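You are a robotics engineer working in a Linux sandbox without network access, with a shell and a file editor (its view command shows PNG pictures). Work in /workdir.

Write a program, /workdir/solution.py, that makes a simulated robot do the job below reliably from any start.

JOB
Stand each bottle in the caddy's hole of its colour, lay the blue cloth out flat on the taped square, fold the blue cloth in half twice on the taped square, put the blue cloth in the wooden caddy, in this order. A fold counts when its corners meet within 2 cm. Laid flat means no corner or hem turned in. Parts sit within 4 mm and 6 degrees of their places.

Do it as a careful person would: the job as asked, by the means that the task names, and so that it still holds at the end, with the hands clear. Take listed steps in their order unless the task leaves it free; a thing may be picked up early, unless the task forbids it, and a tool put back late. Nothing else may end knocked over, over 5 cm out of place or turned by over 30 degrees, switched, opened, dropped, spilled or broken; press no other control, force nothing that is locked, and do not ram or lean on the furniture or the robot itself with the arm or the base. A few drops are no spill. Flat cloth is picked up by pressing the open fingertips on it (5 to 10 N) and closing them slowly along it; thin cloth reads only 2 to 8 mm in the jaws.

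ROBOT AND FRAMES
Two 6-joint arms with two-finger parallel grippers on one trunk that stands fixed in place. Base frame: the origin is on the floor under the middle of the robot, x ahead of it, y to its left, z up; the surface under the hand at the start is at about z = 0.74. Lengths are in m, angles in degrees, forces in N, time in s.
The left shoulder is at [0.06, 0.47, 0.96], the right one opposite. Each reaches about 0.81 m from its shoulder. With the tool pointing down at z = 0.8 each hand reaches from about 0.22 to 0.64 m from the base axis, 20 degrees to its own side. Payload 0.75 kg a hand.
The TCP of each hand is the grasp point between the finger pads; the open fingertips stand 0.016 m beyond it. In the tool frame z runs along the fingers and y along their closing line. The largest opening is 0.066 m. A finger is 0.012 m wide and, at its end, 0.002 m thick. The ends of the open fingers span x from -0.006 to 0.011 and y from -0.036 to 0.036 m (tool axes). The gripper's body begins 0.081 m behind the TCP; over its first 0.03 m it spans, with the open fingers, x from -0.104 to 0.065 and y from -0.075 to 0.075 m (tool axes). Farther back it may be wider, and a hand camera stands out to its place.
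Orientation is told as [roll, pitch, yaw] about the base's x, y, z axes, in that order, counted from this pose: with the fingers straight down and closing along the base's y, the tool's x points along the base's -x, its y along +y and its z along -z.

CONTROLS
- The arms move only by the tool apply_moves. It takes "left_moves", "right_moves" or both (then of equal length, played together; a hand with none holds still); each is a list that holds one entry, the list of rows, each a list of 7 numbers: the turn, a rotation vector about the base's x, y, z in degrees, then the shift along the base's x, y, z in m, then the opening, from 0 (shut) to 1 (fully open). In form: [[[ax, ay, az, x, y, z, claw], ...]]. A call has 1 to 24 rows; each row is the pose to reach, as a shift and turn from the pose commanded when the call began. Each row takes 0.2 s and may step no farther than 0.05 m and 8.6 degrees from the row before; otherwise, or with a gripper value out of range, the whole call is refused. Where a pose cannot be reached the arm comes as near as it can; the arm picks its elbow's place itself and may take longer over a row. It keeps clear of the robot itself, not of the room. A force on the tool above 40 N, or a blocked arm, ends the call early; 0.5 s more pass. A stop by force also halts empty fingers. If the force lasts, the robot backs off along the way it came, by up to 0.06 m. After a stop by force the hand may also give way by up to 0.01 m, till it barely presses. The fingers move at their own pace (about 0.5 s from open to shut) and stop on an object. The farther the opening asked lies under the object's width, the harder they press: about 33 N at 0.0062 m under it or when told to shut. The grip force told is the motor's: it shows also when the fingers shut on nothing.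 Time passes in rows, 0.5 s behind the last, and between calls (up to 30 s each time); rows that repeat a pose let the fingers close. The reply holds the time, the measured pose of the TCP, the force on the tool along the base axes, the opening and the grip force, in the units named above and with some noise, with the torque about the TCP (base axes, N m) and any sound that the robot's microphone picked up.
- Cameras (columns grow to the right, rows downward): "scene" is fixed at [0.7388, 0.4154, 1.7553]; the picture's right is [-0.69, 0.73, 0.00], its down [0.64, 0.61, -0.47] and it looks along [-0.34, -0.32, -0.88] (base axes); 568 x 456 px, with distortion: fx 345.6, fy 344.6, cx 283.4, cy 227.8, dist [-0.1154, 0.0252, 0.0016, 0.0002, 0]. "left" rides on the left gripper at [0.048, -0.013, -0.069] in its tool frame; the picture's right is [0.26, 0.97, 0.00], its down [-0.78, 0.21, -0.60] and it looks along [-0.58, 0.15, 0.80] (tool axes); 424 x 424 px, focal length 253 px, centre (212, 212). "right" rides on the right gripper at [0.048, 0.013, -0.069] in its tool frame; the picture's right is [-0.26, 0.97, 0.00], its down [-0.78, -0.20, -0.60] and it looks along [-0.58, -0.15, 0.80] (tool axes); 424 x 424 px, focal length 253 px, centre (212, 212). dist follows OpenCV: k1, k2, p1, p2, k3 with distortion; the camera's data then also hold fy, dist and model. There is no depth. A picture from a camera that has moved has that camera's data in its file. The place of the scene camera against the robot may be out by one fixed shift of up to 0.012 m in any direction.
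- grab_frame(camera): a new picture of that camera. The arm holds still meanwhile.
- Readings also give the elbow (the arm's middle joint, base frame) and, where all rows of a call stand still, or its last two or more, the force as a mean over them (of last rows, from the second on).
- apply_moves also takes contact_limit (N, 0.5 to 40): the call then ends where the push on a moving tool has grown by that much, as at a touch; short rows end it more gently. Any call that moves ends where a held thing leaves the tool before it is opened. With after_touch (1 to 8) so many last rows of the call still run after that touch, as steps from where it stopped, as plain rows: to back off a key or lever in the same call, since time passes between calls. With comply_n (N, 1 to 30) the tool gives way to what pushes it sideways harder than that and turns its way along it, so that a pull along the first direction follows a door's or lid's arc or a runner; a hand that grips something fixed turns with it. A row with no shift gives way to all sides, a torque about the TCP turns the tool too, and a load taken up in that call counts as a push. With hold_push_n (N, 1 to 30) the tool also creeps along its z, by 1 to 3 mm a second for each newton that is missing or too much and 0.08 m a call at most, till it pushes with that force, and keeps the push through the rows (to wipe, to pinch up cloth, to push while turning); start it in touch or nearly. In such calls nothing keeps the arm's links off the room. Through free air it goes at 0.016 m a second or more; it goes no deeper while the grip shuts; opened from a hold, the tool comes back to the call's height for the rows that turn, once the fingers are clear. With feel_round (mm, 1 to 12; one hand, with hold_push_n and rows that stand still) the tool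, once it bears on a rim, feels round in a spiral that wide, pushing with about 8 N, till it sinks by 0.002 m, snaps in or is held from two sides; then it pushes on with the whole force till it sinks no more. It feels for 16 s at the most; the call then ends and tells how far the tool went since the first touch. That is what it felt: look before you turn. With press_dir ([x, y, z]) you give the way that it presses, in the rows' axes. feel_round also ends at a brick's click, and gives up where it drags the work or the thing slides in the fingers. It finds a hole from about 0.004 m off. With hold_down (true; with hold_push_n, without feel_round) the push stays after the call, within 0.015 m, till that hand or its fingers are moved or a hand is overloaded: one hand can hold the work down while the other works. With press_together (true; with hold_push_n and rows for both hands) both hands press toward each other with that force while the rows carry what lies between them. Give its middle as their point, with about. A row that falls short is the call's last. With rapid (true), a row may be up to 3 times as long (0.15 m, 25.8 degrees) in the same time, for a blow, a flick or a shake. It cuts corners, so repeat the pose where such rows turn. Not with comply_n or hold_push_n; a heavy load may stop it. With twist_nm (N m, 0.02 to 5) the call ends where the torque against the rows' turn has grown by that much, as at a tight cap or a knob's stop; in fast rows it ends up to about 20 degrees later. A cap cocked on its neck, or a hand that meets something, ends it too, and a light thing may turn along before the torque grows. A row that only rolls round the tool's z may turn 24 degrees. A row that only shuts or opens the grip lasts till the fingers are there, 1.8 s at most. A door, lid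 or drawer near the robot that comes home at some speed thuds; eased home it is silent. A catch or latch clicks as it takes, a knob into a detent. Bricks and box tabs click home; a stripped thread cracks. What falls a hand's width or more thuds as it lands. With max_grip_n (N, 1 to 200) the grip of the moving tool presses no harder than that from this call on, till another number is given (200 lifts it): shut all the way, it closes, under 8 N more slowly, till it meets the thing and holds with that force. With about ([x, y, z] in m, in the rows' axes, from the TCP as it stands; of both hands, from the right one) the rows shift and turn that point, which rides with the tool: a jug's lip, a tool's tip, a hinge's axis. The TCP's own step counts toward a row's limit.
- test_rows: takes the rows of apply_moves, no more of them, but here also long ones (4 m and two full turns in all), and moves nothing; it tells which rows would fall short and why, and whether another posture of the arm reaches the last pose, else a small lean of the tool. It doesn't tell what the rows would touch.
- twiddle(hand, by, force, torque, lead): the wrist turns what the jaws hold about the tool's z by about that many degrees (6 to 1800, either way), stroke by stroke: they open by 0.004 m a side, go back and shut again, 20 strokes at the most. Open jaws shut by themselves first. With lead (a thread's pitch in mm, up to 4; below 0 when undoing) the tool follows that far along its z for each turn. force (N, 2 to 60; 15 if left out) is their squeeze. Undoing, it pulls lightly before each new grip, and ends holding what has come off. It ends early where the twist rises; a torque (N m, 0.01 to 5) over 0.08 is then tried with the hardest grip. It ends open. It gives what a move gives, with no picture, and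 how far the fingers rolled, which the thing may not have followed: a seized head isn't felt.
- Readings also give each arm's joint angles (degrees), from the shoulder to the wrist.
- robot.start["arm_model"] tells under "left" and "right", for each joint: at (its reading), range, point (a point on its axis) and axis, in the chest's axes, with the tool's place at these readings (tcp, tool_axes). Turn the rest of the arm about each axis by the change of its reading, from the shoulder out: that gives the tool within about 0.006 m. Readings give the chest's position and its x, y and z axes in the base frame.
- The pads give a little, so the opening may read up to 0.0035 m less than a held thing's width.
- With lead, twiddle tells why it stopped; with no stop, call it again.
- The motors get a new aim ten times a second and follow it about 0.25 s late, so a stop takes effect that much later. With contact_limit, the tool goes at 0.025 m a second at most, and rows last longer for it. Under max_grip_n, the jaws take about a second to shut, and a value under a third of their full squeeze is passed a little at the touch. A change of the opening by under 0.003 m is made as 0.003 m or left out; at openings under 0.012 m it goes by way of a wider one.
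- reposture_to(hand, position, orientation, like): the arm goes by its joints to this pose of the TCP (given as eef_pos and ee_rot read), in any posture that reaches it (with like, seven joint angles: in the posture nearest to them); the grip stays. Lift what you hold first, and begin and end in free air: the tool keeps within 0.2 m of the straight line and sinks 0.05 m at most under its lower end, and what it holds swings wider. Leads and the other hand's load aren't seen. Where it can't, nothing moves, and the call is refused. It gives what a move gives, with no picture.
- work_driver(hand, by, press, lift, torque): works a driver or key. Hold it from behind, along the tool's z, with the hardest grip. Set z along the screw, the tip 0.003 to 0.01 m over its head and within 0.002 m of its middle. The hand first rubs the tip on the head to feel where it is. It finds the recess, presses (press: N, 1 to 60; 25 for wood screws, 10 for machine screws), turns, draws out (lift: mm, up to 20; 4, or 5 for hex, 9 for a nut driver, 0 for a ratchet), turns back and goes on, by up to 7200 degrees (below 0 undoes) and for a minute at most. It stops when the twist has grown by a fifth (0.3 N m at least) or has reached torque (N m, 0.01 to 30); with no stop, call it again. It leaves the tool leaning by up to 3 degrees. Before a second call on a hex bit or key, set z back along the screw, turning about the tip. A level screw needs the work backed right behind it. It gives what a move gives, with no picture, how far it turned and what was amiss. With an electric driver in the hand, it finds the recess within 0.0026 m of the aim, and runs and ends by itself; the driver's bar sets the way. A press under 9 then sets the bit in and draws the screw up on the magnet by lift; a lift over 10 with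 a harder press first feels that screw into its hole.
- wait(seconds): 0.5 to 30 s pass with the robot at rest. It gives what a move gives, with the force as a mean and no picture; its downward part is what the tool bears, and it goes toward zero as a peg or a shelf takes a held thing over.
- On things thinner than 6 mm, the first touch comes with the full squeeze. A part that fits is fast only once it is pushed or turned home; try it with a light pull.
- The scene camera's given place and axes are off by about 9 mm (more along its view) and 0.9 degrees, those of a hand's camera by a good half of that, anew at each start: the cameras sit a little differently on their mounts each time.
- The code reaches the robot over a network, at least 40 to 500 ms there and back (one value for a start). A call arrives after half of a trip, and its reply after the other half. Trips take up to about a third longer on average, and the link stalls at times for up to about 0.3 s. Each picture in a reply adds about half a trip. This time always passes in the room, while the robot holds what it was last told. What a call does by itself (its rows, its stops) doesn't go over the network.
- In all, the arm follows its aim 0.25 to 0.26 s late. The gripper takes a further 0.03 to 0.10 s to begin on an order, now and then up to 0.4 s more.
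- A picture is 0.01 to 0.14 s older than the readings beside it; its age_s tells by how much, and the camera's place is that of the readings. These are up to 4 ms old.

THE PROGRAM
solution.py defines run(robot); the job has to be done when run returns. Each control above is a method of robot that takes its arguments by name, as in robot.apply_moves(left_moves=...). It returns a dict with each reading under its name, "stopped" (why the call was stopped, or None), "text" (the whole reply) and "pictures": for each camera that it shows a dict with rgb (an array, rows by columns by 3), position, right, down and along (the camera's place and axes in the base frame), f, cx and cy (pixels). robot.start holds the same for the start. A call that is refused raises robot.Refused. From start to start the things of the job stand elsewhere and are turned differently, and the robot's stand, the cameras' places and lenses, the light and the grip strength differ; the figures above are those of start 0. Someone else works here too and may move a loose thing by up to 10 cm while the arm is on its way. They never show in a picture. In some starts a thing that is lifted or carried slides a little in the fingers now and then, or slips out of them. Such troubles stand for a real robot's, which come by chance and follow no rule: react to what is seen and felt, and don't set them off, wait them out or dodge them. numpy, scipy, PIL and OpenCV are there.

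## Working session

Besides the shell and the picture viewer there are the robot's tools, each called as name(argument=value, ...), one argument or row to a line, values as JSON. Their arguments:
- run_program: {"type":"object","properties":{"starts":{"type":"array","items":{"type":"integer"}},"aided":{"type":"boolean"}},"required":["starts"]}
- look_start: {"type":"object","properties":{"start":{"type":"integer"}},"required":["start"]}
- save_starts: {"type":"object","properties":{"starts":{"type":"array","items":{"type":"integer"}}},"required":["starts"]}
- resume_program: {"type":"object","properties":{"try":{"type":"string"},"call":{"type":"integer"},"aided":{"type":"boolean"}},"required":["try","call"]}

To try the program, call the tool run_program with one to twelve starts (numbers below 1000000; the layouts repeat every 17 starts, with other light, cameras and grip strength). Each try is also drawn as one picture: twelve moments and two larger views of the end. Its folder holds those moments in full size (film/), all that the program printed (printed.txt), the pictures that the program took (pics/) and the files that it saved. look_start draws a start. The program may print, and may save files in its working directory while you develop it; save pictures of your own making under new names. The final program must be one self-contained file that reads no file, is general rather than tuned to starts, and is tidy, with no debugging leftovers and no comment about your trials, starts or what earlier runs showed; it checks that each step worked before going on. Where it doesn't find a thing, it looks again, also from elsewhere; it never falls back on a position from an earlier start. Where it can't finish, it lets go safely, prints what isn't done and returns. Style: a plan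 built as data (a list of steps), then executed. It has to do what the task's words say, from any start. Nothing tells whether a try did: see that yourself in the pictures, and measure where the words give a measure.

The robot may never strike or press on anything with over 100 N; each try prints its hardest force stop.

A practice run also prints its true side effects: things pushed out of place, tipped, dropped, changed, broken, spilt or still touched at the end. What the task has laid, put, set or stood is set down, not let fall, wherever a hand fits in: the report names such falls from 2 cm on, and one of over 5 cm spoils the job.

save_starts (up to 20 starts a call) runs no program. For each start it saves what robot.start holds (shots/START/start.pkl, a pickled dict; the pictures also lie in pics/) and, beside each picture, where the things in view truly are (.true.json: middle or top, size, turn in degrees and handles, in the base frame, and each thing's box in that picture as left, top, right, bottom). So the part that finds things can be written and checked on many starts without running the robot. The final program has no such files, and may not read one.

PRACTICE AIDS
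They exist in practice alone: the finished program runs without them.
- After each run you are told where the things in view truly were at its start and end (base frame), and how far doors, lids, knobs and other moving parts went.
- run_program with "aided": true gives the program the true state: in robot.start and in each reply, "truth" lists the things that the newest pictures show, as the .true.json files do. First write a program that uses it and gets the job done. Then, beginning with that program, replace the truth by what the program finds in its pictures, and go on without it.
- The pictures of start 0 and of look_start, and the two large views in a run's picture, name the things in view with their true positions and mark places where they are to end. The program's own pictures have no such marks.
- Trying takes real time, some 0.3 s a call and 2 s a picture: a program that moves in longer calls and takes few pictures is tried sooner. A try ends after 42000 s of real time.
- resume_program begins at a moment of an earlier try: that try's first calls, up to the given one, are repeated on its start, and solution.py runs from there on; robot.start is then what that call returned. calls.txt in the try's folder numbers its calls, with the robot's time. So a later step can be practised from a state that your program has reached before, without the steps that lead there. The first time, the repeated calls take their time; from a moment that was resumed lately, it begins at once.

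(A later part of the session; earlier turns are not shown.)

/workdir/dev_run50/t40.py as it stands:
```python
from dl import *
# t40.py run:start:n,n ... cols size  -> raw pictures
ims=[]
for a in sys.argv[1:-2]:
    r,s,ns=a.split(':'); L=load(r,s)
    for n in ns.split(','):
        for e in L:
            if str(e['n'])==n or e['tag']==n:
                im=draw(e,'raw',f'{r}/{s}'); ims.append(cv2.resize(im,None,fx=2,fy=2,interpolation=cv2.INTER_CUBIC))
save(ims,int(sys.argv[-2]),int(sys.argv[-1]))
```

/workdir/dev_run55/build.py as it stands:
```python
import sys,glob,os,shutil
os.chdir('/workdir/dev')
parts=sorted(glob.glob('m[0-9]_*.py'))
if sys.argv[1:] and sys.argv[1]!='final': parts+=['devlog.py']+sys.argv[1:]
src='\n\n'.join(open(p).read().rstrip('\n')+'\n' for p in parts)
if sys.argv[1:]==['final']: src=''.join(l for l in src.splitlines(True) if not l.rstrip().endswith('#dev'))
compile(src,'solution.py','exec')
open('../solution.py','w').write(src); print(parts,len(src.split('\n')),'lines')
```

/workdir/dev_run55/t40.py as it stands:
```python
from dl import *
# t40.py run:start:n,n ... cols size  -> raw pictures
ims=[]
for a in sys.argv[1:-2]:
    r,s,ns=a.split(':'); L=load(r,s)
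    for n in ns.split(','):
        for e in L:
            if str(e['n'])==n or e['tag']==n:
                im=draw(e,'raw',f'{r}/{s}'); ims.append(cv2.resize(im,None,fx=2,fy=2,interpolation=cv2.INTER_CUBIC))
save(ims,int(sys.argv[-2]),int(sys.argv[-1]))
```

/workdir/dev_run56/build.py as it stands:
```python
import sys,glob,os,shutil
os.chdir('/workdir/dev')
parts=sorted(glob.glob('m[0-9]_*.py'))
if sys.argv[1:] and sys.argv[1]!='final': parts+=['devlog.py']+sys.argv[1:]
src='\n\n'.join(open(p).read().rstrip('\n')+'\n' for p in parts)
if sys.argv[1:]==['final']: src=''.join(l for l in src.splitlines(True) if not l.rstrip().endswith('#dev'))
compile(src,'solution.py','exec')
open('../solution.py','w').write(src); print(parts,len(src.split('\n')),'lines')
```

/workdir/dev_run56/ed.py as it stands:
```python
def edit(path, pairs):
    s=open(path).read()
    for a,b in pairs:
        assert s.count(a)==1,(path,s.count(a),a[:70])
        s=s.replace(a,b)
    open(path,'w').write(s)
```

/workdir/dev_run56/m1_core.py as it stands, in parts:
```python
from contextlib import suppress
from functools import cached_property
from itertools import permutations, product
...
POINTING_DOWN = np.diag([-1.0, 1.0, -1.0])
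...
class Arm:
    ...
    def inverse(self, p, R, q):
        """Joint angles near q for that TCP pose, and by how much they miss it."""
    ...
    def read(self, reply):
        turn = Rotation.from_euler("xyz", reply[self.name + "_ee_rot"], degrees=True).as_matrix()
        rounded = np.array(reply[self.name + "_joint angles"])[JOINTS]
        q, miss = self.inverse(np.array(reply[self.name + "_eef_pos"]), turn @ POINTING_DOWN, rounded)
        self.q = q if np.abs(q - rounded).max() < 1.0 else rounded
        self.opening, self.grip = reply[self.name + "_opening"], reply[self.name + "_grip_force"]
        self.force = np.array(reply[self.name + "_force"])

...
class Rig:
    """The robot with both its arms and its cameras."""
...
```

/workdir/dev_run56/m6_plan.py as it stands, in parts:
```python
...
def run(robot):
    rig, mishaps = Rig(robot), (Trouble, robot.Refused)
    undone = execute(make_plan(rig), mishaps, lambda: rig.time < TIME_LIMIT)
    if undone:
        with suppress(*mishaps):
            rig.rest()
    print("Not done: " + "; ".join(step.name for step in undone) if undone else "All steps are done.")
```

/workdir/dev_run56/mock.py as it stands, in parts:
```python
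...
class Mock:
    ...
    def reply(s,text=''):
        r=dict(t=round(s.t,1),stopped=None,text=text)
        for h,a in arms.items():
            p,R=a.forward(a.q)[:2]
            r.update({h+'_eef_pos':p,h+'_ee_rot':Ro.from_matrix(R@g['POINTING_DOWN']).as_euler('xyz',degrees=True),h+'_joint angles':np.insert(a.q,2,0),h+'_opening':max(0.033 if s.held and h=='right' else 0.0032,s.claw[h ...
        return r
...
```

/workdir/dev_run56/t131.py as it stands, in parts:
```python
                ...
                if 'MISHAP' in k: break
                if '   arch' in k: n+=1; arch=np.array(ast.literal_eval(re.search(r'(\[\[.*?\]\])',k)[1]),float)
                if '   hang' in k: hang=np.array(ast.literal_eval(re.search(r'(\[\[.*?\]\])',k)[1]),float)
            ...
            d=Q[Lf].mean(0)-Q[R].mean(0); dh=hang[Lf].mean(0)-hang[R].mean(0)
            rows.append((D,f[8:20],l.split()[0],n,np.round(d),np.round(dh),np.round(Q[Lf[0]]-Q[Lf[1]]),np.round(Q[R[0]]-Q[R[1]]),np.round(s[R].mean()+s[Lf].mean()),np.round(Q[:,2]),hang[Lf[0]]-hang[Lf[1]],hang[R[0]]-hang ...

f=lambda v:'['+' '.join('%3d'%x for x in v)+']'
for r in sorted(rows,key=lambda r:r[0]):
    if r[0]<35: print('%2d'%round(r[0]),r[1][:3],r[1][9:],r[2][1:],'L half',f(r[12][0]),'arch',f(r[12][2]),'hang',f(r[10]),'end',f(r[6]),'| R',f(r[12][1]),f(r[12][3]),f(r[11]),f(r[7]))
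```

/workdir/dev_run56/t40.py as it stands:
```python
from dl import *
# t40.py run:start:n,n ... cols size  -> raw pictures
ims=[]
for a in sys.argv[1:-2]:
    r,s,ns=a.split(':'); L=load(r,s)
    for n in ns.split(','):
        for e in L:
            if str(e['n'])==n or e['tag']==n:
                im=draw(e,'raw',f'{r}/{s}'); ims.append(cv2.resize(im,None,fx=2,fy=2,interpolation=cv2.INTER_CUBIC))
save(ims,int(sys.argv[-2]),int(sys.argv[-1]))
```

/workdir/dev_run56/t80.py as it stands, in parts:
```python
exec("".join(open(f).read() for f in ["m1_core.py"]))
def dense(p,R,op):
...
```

```bash
cd /workdir/dev; python3 - <<'E'
s=open('t131.py').read()
s=s.replace("if '   arch' in k:","if '   open [' in k: op=np.array(ast.literal_eval(re.search(r'(\\[\\[.*?\\]\\])',k)[1]),float)\n                if '   arch' in k:")
s=s.replace("arch[R[0]]-arch[R[1]])]))","arch[R[0]]-arch[R[1]])],[np.round((X-H)[[*Lf,*R],:2]@n_) for X in (op,arch)],np.round((op-H)[[*Lf,*R],:2]@w)))")
s=s[:s.index("f=lambda")]+'''
f=lambda v:'['+' '.join('%3d'%x for x in v)+']'
for r in sorted(rows,key=lambda r:r[0]):
    print('%3d'%round(r[0]),r[1][:3],r[1][9:],r[2][1:],r[3],'lift',f(r[13][0]),'shut',f(r[13][1]-r[13][0]),'along',f(r[14]),'hangz',f([r[10][2],r[11][2]]),'end',f([r[6][0],r[7][0],r[4][0]]))
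'''
open('t132.py','w').write(s)
E
python3 t132.py 055 056
```

```text
  8 056 133 495 1 lift [-13 -12  12  11] shut [-21 -20  20  19] along [ 23  23  26  25] hangz [  4   4] end [  8   2   2]
  9 055 117 227 1 lift [-15 -13  14  14] shut [-22 -21  25  22] along [ 28  28  31  31] hangz [  9  15] end [  3   6   4]
 10 056 136 498 1 lift [-16 -14  18  18] shut [-18 -17  25  21] along [ 32  31  37  37] hangz [  7   9] end [  7   5   2]
 11 056 125 226 1 lift [-16 -16   8   8] shut [-24 -23  23  22] along [ 26  26  32  31] hangz [  9  10] end [  8   0   6]
 12 055 119 239 1 lift [-28 -28  29  29] shut [-24 -27  22  21] along [ 36  30  37  37] hangz [  7  10] end [ 11   1   4]
 12 056 134 242 1 lift [-14 -14  22  20] shut [-15 -15  14  15] along [ 26  26  24  24] hangz [  5  10] end [  7   5   4]
 12 055 115 229 1 lift [-14 -13  16  17] shut [-23 -22  18  16] along [ 29  29  32  31] hangz [  8  10] end [ 12   2   4]
 13 055 115 542 1 lift [-25 -27  34  34] shut [-29 -30  21  18] along [ 34  32  35  33] hangz [  3  16] end [  8   4   5]
 15 055 118 429 1 lift [-28 -28  34  34] shut [-27 -28   9   7] along [ 37  37  42  41] hangz [ 10  15] end [  7   7   7]
 15 055 121 495 1 lift [-18 -17  18  18] shut [-19 -18  15  14] along [ 28  27  30  29] hangz [  2   6] end [  4   0   4]
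 15 055 121 306 1 lift [-15 -15  20  18] shut [-21 -22  30  44] along [ 31  32  30  29] hangz [ -7  23] end [ -8  11   0]
 15 056 131 283 1 lift [-17 -17  12  12] shut [-17 -15  21  23] along [ 31  30  30  31] hangz [  9  10] end [ 14   8   2]
 16 056 128 228 1 lift [-14 -15  19  17] shut [-21 -21  13  13] along [ 26  27  21  21] hangz [  9   9] end [ 12   2   1]
 16 055 114 272 1 lift [-13 -13  16  16] shut [-25 -26  15  14] along [ 34  33  28  27] hangz [-16  10] end [-12   3   6]
 16 056 129 622 1 lift [-17 -16  20  20] shut [-23 -23  12  10] along [ 28  29  24  24] hangz [ 17   8] end [ 12   3   6]
 17 055 124 606 1 lift [-29 -28  31  31] shut [-28 -24  18  21] along [ 37  37  41  41] hangz [ 11   8] end [ 17   2   6]
 17 055 130 438 1 lift [-24 -23  19  18] shut [-19 -19   4   4] along [ 36  37  37  38] hangz [ 12   6] end [ 10   0   7]
 17 056 137 382 1 lift [-16 -15  22  22] shut [-23 -26  11   8] along [ 28  29  29  27] hangz [ 17  19] end [ 14   2   8]
 18 056 126 414 1 lift [-17 -18  17  16] shut [-26 -22  16  16] along [ 26  25  33  34] hangz [ 10  11] end [  9   4   8]
 18 055 130 278 1 lift [-15 -15  20  19] shut [-39 -23  13  10] along [ 44  44  38  39] hangz [ 16   5] end [ 16   2   9]
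 18 056 129 352 1 lift [-18 -17  16  15] shut [-22 -23  14  13] along [ 30  31  29  29] hangz [ 11  17] end [ 10   5  10]
 19 055 120 601 1 lift [-29 -28  22  21] shut [-11  -9  24  12] along [ 31  30  36  37] hangz [  9  18] end [ 10  11   0]
 19 055 117 674 1 lift [-14 -12  16  16] shut [-26 -24  25  26] along [ 20  24  20  23] hangz [  5  25] end [  6  19  -2]
 22 055 124 422 1 lift [-26 -24  27  27] shut [-18 -17  23  15] along [ 40  35  36  37] hangz [ 12  27] end [ 12  18  -3]
 23 056 128 366 1 lift [-12 -12  23  20] shut [-17 -13  11  10] along [ 25  26  24  24] hangz [ 13  13] end [ 16   6   3]
 24 056 127 281 1 lift [-12 -12  13  11] shut [-21 -14  20  16] along [ 25  26  31  30] hangz [ 19  10] end [ 21   6  10]
 25 056 136 337 1 lift [-15 -16  17  16] shut [-17 -16  35  27] along [ 32  30  30  30] hangz [  4  35] end [  7  23  -2]
 25 056 132 203 1 lift [-12 -12  13  12] shut [-14 -10  23  16] along [ 28  28  40  41] hangz [ 21  20] end [ 21  15   5]
 25 056 129 215 1 lift [-10 -10  11  10] shut [-29 -27  15  11] along [ 24  23  23  22] hangz [  3  17] end [  7  13  -3]
 25 055 116 216 1 lift [-21 -19  26  25] shut [-24 -20  20   9] along [ 43  42  34  34] hangz [ 12  23] end [ 16  18  -5]
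 29 055 116 641 1 lift [-28 -26  30  32] shut [-27 -29  15  13] along [ 39  38  39  40] hangz [ 12  28] end [ 16  19  10]
 30 056 135 230 2 lift [-52 -48  41  38] shut [-20 -11  13  13] along [ 16  16  28  30] hangz [ 20  13] end [ 24   5  14]
 30 055 116 456 1 lift [-29 -28  33  33] shut [-12 -11  12  10] along [ 48  48  43  43] hangz [ -8  16] end [  9  13 -11]
 31 055 120 429 1 lift [-30 -29  26  26] shut [-23 -17   7   8] along [ 31  30  39  38] hangz [ 25   6] end [ 23   3  15]
 33 056 133 288 2 lift [-38 -34  35  32] shut [-10  -7   0   1] along [ 30  32  39  41] hangz [ 28  17] end [ 32   7  12]
 33 055 117 487 1 lift [-17 -16  21  21] shut [-29 -21  20  17] along [ 26  26  32  34] hangz [ 18  13] end [ 23  10  14]
 50 056 132 307 2 lift [-20 -21  26  26] shut [-10  -6  24  24] along [ 48  47  43  44] hangz [ 25  18] end [ 25   5 -26]
 57 056 135 422 1 lift [-11 -11  14  13] shut [  1   0  20  22] along [ 35  35  34  35] hangz [ 11  11] end [ 11   3 -31]
106 055 119 436 1 lift [-31 -30  30  30] shut [-14 -14   5  -2] along [ 42  42  33  33] hangz [ 34  64] end [ 38  51  -8]
117 055 120 270 1 lift [-23 -22  26  24] shut [-14  -9  16  19] along [ 31  31  45  45] hangz [ 57 -92] end [ 56 -68  -8]
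148 056 137 629 1 lift [-10 -10  17  16] shut [-24 -26  20  13] along [ 37  36  36  35] hangz [ 69  79] end [ 48  55   4]
```

```bash
cd /workdir/dev; python3 - <<'E'
s=open('t132.py').read()
s=s.replace("if '   open [' in k: op=","if '   open [' in k: ex=k.split(']]')[1]; op=")
s=s.replace("np.round((op-H)[[*Lf,*R],:2]@w)))","np.round((op-H)[[*Lf,*R],:2]@w),ex))")
s=s[:s.index("for r in sorted(rows")]+'''
def slip(r):
    d=r[13][1]-r[13][0]; return [d[1]-d[0], d[2]-d[3]]
for r in sorted(rows,key=lambda r:sum(slip(r))):
    if r[3]==1: print('%3d'%round(r[0]),r[1][:3],r[1][9:],r[2][1:],'slip',f(slip(r)),'lift',f(r[13][0][[1,3]]),r[15])
'''
open('t133.py','w').write(s)
E
python3 t133.py 055 056; grep -n "height\|h=" r11.py | head -20; python3 t40.py 056:127:open,shut 056:132:open,shut 056:133:open,shut 6 300
```

```text
 15 055 121 306 slip [ -1 -14] lift [-15  18]  [ 0.6 -1.3  0.7] [-3.6  7.6  3.4]
 57 056 135 422 slip [ -1  -2] lift [-11  13]  [-0.3 -1.8  1.5] [-3.5  7.2  3.1]
 12 055 119 239 slip [ -3   1] lift [-28  29]  [-0.  -1.8 -0.3] [-4.6  6.2  3.6]
 12 056 134 242 slip [  0  -1] lift [-14  20]  [ 1.8 -0.4  0.9] [-3.   6.6  3.3]
 16 055 114 272 slip [ -1   1] lift [-13  16]  [ 0.1 -0.  -1.6] [-3.5  7.2  3.4]
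 29 055 116 641 slip [ -2   2] lift [-26  32]  [ 0.4 -1.1 -1.4] [-3.9  7.4  3.7]
 17 055 130 438 slip [  0   0] lift [-23  18]  [ 0.5 -0.1  3.7] [-5.1  8.2  3.7]
 16 056 128 228 slip [  0   0] lift [-15  17]  [ 0.1  0.4 -0.2] [-2.9  6.9  3.5]
 18 056 129 352 slip [ -1   1] lift [-17  15]  [-0.1 -0.8 -0.5] [-2.2  6.   3.4]
 15 056 131 283 slip [  2  -2] lift [-17  12]  [ 0.7 -0.5  1.2] [-2.7  6.7  4.4]
 17 056 137 382 slip [ -3   3] lift [-15  22]  [-0.9 -1.5  1.1] [-2.5  7.1  3.1]
 19 055 117 674 slip [  2  -1] lift [-12  16]  [-1.   1.6  1.4] [-0.8  6.7  3.2]
 15 055 118 429 slip [ -1   2] lift [-28  34]  [-0.7  1.  -2.6] [-4.2  7.7  3.6]
 17 055 124 606 slip [  4  -3] lift [-28  31]  [-0.8 -0.3 -0.5] [-3.6  7.1  2.7]
 13 055 115 542 slip [ -1   3] lift [-27  34]  [ 0.8 -0.4 -1.6] [-4.2  9.3  2.8]
117 055 120 270 slip [  5  -3] lift [-22  24]  [ 0.7 -0.3  1.6] [-3.1  7.1  2.9]
 15 055 121 495 slip [  1   1] lift [-17  18]  [-2.1 -2.   0. ] [-2.7  7.5  3.2]
 11 056 125 226 slip [  1   1] lift [-16   8]  [-0.6 -1.3 -1.1] [-2.8  8.   3.1]
 16 056 129 622 slip [  0   2] lift [-16  20]  [-1.3  2.5 -2.7] [-2.7  5.8  3.1]
  8 056 133 495 slip [  1   1] lift [-12  11]  [-1.1 -0.9 -0. ] [-2.2  7.2  3.2]
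 12 055 115 229 slip [  1   2] lift [-13  17]  [ 0.5  0.4 -0.6] [-4.   7.8  2.5]
 30 055 116 456 slip [  1   2] lift [-28  33]  [-0.8  0.2 -0.4] [-5.2  7.6  3.3]
  9 055 117 227 slip [  1   3] lift [-13  14]  [ 0.1 -0.2 -0. ] [-2.9  5.8  3.5]
 18 056 126 414 slip [  4   0] lift [-18  16]  [ 0.3  1.1 -1.6] [-4.1  5.8  3.9]
 31 055 120 429 slip [  6  -1] lift [-29  26]  [ 0.7 -0.6 -0.8] [-3.3  7.   3.1]
 23 056 128 366 slip [  4   1] lift [-12  20]  [-0.2 -0.1 -0.4] [-3.1  5.8  3.6]
 10 056 136 498 slip [  1   4] lift [-14  18]  [-0.5 -0.3 -1.3] [-3.4  7.4  3.4]
148 056 137 629 slip [ -2   7] lift [-10  16]  [ 0.1 -1.   0.8] [-3.2  7.2  3.3]
 25 056 129 215 slip [  2   4] lift [-10  10]  [-0.7  0.4 -0.1] [-3.   6.8  3. ]
106 055 119 436 slip [  0   7] lift [-30  30]  [-0.1  0.1  0.2] [-3.7  7.3  3.4]
 22 055 124 422 slip [  1   8] lift [-24  27]  [-0.6  1.1  0.1] [-2.9  7.2  2.5]
 25 056 136 337 slip [  1   8] lift [-16  16]  [-0.2 -1.9 -2.1] [-2.9  7.6  3.4]
 33 055 117 487 slip [  8   3] lift [-16  21]  [-0.3 -1.  -0.4] [-1.7  5.3  3.4]
 24 056 127 281 slip [  7   4] lift [-12  11]  [ 0.5 -0.4 -1.6] [-2.3  4.8  2.7]
 25 056 132 203 slip [  4   7] lift [-12  12]  [ 1.  -1.2 -1.5] [-2.9  7.6  3.7]
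 19 055 120 601 slip [  2  12] lift [-28  21]  [-0.7 -0.6  0.7] [-2.8  7.2  3.9]
 25 055 116 216 slip [  4  11] lift [-19  25]  [ 0.4 -1.2 -1.3] [-4.2  8.   3.2]
 18 055 130 278 slip [ 16   3] lift [-15  19]  [ 0.2 -1.7 -0.6] [-4.8  8.2  3.4]
21:def staged(cloth, heights=(0.026, 0.045, 0.07, 0.1, 0.14, 0.18), **k):
24:    for h in heights:
30:def tent_fold(cloth, h=0.052, hl=0.018, d=0.088, lean=32, rows=4, lay=True, **k):
```

View /workdir/tmp/sheet.png

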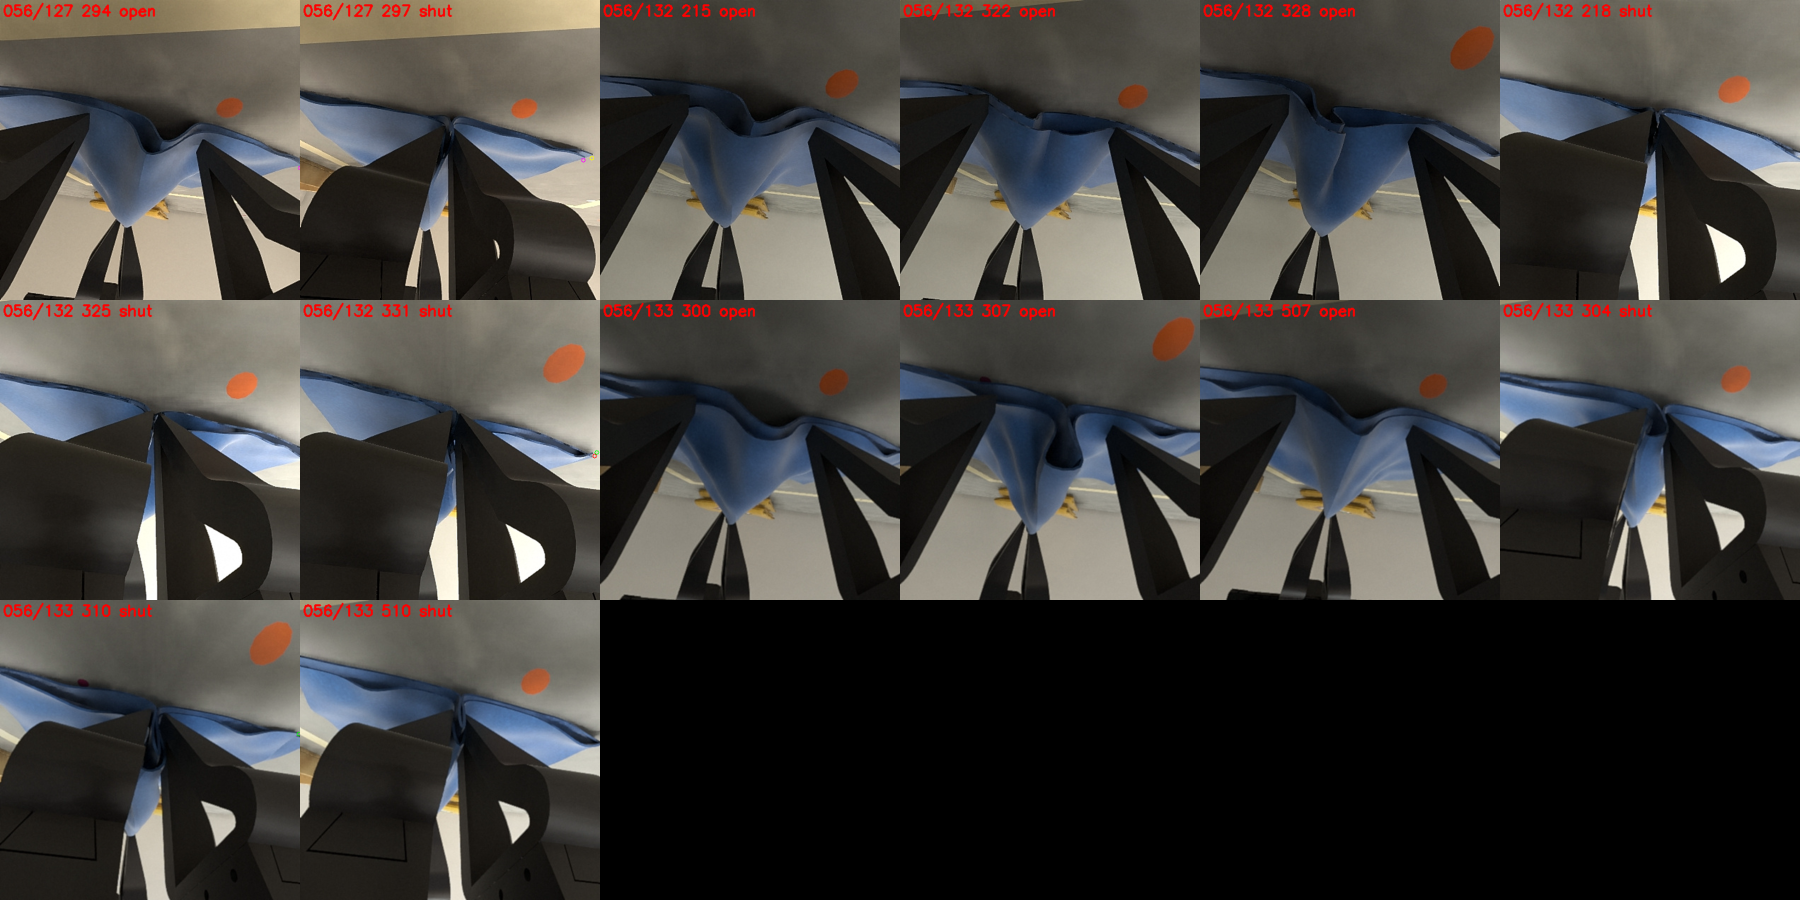

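```bash
cd /workdir/dev; cat > _e.py <<'E'
from ed import edit
edit('m1_core.py',[("from contextlib import suppress\n",'''"""Stands the bottles in the caddy, lays the blue cloth flat, folds it in half twice and puts it in the caddy.

The plan is a list of steps (see make_plan). Each step is repeated till the cameras show its result.
"""
from contextlib import suppress
'''),
("""        q, miss = self.inverse(np.array(reply[self.name + "_eef_pos"]), turn @ POINTING_DOWN, rounded)
""","""        q = self.inverse(np.array(reply[self.name + "_eef_pos"]), turn @ POINTING_DOWN, rounded)[0]
""")])
edit('m6_plan.py',[("""    rig, mishaps = Rig(robot), (Trouble, robot.Refused)
    undone""","""    # A ValueError comes of a picture that allows no fit.
    rig, mishaps = Rig(robot), (Trouble, robot.Refused, ValueError)
    undone""")])
E
python3 _e.py; python3 build.py final; python3 lint.py; sed -n 1,200p mock.py | tail -40; grep -n "Where the left hand goes" -A2 ../solution.py
```

```text
['m1_core.py', 'm2_see_bottles.py', 'm3_see_cloth.py', 'm4_bottles.py', 'm5_cloth.py', 'm6_plan.py'] 2190 lines
unused top []
unused attrs []
undefined top y
undefined top x
undefined top angle
longest [132, 132, 132, 132, 132, 133, 134, 135, 138, 139, 139, 139]
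[]
                if h=='right':
                    t=s.tips(h)
                    if s.held and row[6]>0.6: s.b[s.held][2]=0.005; s.held=None
                    if s.held: s.b[s.held]=t-[0,0,0.046]
                    elif row[6]<0.3: s.held=next((c for c,b in s.b.items() if np.hypot(*(b-t)[:2])<0.01 and t[2]<0.07),None)
            s.cmd[h]=p,R; s.claw[h]=row[6]
        if 'trail' in stack: s.shape='kite'
        if ('spread' in stack and not {'take','approach','hang_taut'}&set(stack) and s.claw['left']>0.3 or 'let_go' in stack) and 'stand_next' not in stack:
            for fn,shape in (('fetch','mid'),('open_up','fold'),('spread','curl' if s.shape=='fold' or s.shape=='curl' and not s.turned else 'flat'),('fold_once','halfQ' if getattr(s,'again',0) else 'halfB'),('fold_twice','quarter'),('stow','tray')):
                if fn in stack: s.shape=shape
        if s.shape=='halfB' and 'spread' in stack: s.again=1; s.shape='flat'
        if 'approach' in stack: s.turned=s.shape in ('curl','flat')
        s.t+=0.2*n+0.7; return s.reply(text)
    def wait(s,seconds): s.t+=seconds; return s.reply()
    def grab_frame(s,camera):
        s.k+=1; s.t+=0.4; pic=dict(start['pictures'][camera])
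        if camera!='scene':
            a=arms[camera]; p,R=a.forward(a.q)[:2]; Rc=R@a.mount[1]
            pic.update(position=p+R@a.mount[0],right=Rc[:,0],down=Rc[:,1],along=Rc[:,2])
        v=g['View'](pic); H,W=v.rgb.shape[:2]; P=v.hit(np.stack(np.meshgrid(np.arange(W*1.),np.arange(H*1.)),-1))
        im=np.full((H,W,3),120,np.uint8); x,y=np.abs(P[...,0]-0.432),np.abs(P[...,1])
        im[(x<.17)&(y<.19)&((x>.15)|(y>.17))]=(220,215,170)
        def fill(pts,col):
            pts=np.array(pts,float).reshape(-1,3)+[*O,0]
            if ((pts-v.p)@v.R[:,2]).min()>0.01: cv2.fillConvexPoly(im,cv2.convexHull((np.clip(v.project(pts),-3000,3000)*16).astype(np.int32)),col,cv2.LINE_AA,4)
        Q=v.hit(np.stack(np.meshgrid(np.arange(W*1.),np.arange(H*1.)),-1),0.032); im[(np.abs(Q[...,0]-0.447)<.118)&(np.abs(Q[...,1]+.35)<.118)]=(200,160,100)
        for k,c in enumerate(('black','teal','violet','white')): fill(at([-0.0675,-0.35+(k-1.5)*0.0557]+0.0235*CIRC,0.032),COL[c]); fill(at([-0.0675,-0.35+(k-1.5)*0.0557]+0.019*CIRC,0.032),(70,60,50))
        m=np.zeros((H,W),np.uint8); sh=np.array(SHAPES[s.shape])+O; ins=np.ones((H,W),bool)
        for a_,b_ in zip(sh,np.roll(sh,-1,0)): ins&=((b_-a_)[0]*(P[...,1]-a_[1])-(b_-a_)[1]*(P[...,0]-a_[0]))>0
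        im[ins]=(45,80,125)
        if s.shape=='tray':
            im[ins]=(200,160,100); fill(at(np.array(SHAPES['tray']),0.007),(45,80,125))
        for c,b in sorted(s.b.items(),key=lambda e:-np.linalg.norm(e[1][:2]+O-v.p[:2])):
            fill([at(b[:2]+0.017*CIRC,z) for z in (b[2] if not (0.002<b[2]<0.032 and abs(b[0]+0.0675)<0.004) else 0.032,b[2]+0.066)],COL[c]); fill([at(b[:2]+0.0105*CIRC,b[2]+z) for z in (0.077,0.089)],(245,245,245)); fill([at(b[:2]+r*CIRC,b[2]+z) for r,z in ((0.004,0.09),(0.002,0.108))],(205,205,205))
        pic['rgb']=im
        sh=np.array(SHAPES[s.shape])+O
        if s.shape=='halfQ': sh=sh[[0,0,3,3]][[0,1,2,3]]
        truth=[x if x['name']!='blue cloth' else dict(x,own_corners=at(sh).tolist()) for x in start['truth']]
        return dict(pictures={camera:pic},truth=truth,text='')
g['run'](Mock())
1494:# Where the left hand goes to look for the cloth, and the right hand likewise: place and heading.
1495-SEARCH = (((-0.05, 0.3), 0), ((-0.05, 0.12), -30), ((-0.08, 0.5), 40))
1496-
```

```bash
cd /workdir/dev; sed -i 's/^# Where the left hand goes to look for the cloth, and the right hand likewise: place and heading./# Where the left hand goes to look for the cloth: place and heading. The right hand mirrors it./' m5_cloth.py; python3 build.py final; time python3 mock.py > /tmp/mock.out 2>&1; tail -8 /tmp/mock.out | cut -c1-200; sed -n '/^class Cloth/,/^    def take(/p' ../solution.py | head -90
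```

```text
['m1_core.py', 'm2_see_bottles.py', 'm3_see_cloth.py', 'm4_bottles.py', 'm5_cloth.py', 'm6_plan.py'] 2190 lines
lay the cloth flat on the square: the cloth's edge is not where it was
All steps are done.
class Cloth:
    """Both hands' work on the cloth."""

    def __init__(self, rig, bottles):
        self.rig, self.bottles, self.arms = rig, bottles, rig.arms
        self.chance = np.random.default_rng(0)
        self.seen, self.seen_at, self.flat_sides = None, None, CLOTH
        # How far its corners were seen not to lie flat, and those that were bent back since it was laid out.
        self.flaws, self.bent = None, []
        # In a row: pinches that caught nothing, attempts to open it up, spreads, and spreads that came out nearly flat.
        self.misses, self.openings, self.spreads, self.near_misses = 0, 0, 0, 0

    @property
    def leniency(self):
        """How much more than at first a result may be off, once the time is running out."""
        return 0.006 * max(0.0, 1 - (TIME_LIMIT - self.rig.time) / 700)

    # Looking.

    def outline(self):
        """The cloth on and around the square, seen anew if a hand has moved since."""
        if self.seen_at != self.rig.moves:
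            self.move(leg(**{hand: overlooking(hand) for hand in HANDS}), leg(rows=2, left=to(), right=to()))
            self.seen, self.seen_at, self.flaws = Outline([self.rig.look(hand) for hand in HANDS]), self.rig.moves, None
        return self.seen

    def corner_flaws(self):
        """How far each corner stands up or is turned in, as a look from low across the cloth shows it."""
        outline = self.outline()
        if self.flaws is None:
            self.move(leg(**{h: to(at(outline.centre + [0, SIDE[h] * 0.06], 0.1), tool(-SIDE[h] * 90, 55)) for h in HANDS}),
                      leg(rows=2, left=to(), right=to()))
            views = [self.rig.look(hand) for hand in HANDS]
            self.flaws = np.array([outline.flaw(corner, views[corner // 2]) for corner in range(4)])
            self.move(leg(**{hand: overlooking(hand) for hand in HANDS}))
            self.seen_at = self.rig.moves
        return self.flaws

    def unruly_corners(self):
        """The corners of the spread cloth that do not lie flat."""
        return [corner for corner, flaw in enumerate(self.corner_flaws()) if flaw > 0.01 + 0.002 * self.bent.count(corner) + self.leniency]

    def find(self):
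        """The cloth wherever it lies."""
        heap = Outline([self.rig.look("scene")], (0.05, 0.0), 0.65)
        for place, yaw in SEARCH:
            if heap.area > HEAP_AREA:
                break
            self.move(leg(**{h: to(at(np.array(place) * [1, SIDE[h]], 0.35), tool(SIDE[h] * yaw), 1.0) for h in HANDS}),
                      leg(left=to(), right=to()))
            heap = max((Outline([self.rig.look(h)], (0.05, 0.0), 0.65) for h in HANDS), key=lambda found: found.area)
        if heap.area < HEAP_AREA:
            raise Trouble("the blue cloth is not to be seen")
        return heap

    def aim_anew(self, pinch):
        """Corrects a pinch by a look from close above."""
        near = Outline([self.rig.look(pinch.hand)], pinch.place, 0.16)
        if pinch.vertex is not None:
            shifts = [v.place - pinch.vertex.place for v in near.vertices if v.outward @ pinch.vertex.outward > 0.8]
            shift = min(shifts, key=np.linalg.norm, default=np.ones(2))
            if np.linalg.norm(shift) < 0.018:
                pinch.edge = pinch.edge + shift
                return
        steps = np.arange(0.025, -0.025, -0.001)
        inside = [step for step in steps if near.found and near.depth(pinch.edge + step * pinch.outward) > 0]
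        if not inside or inside[0] == steps[0]:
            raise Trouble("the cloth's edge is not where it was")
        pinch.edge = pinch.edge + inside[0] * pinch.outward

    # Pinching.

    def feasible(self, pinches):
        """Those of the pinches that the arm can make clear of the robot's platform, the caddy and its bottles."""
        return [pinch for pinch in pinches if pinch.place[0] > TABLE_EDGE + 0.02 and self.is_clear(pinch.shape)
                and all(pinch.arm.reaches(at(pinch.place, height), pinch.R) for height in (0, 0.04))]

    def edge_pinches(self, hand, edge, outward, bite, sense, **more):
        return self.feasible(EdgePinch(self.arms[hand], edge, outward, bite, sense, lean, **more) for lean in LEANS)

    def is_clear(self, shape):
        caddy, low = self.bottles.caddy, shape[shape[:, 2] < TABLE + RIM + 0.008, :2]
        if shape[shape[:, 2] < TABLE + PLATFORM[1], 0].min() < self.rig.calibration.stand()[0][0] + PLATFORM[0]:
            return False
        return self.bottles.clearance(shape) > 0.012 and (caddy.in_tray(low, -0.008).all() or not caddy.covers(low, 0.008).any())

    def holds(self, hand):
        return self.arms[hand].claw < 0.01 and self.arms[hand].opening > 0.0004

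    def check_holds(self, hands):
real	0m44.719s
user	0m43.038s
sys	0m1.827s
```

```bash
cd /workdir; cp solution.py final_v1.py; cp -r dev dev_final1
```

```text
(no output)
```

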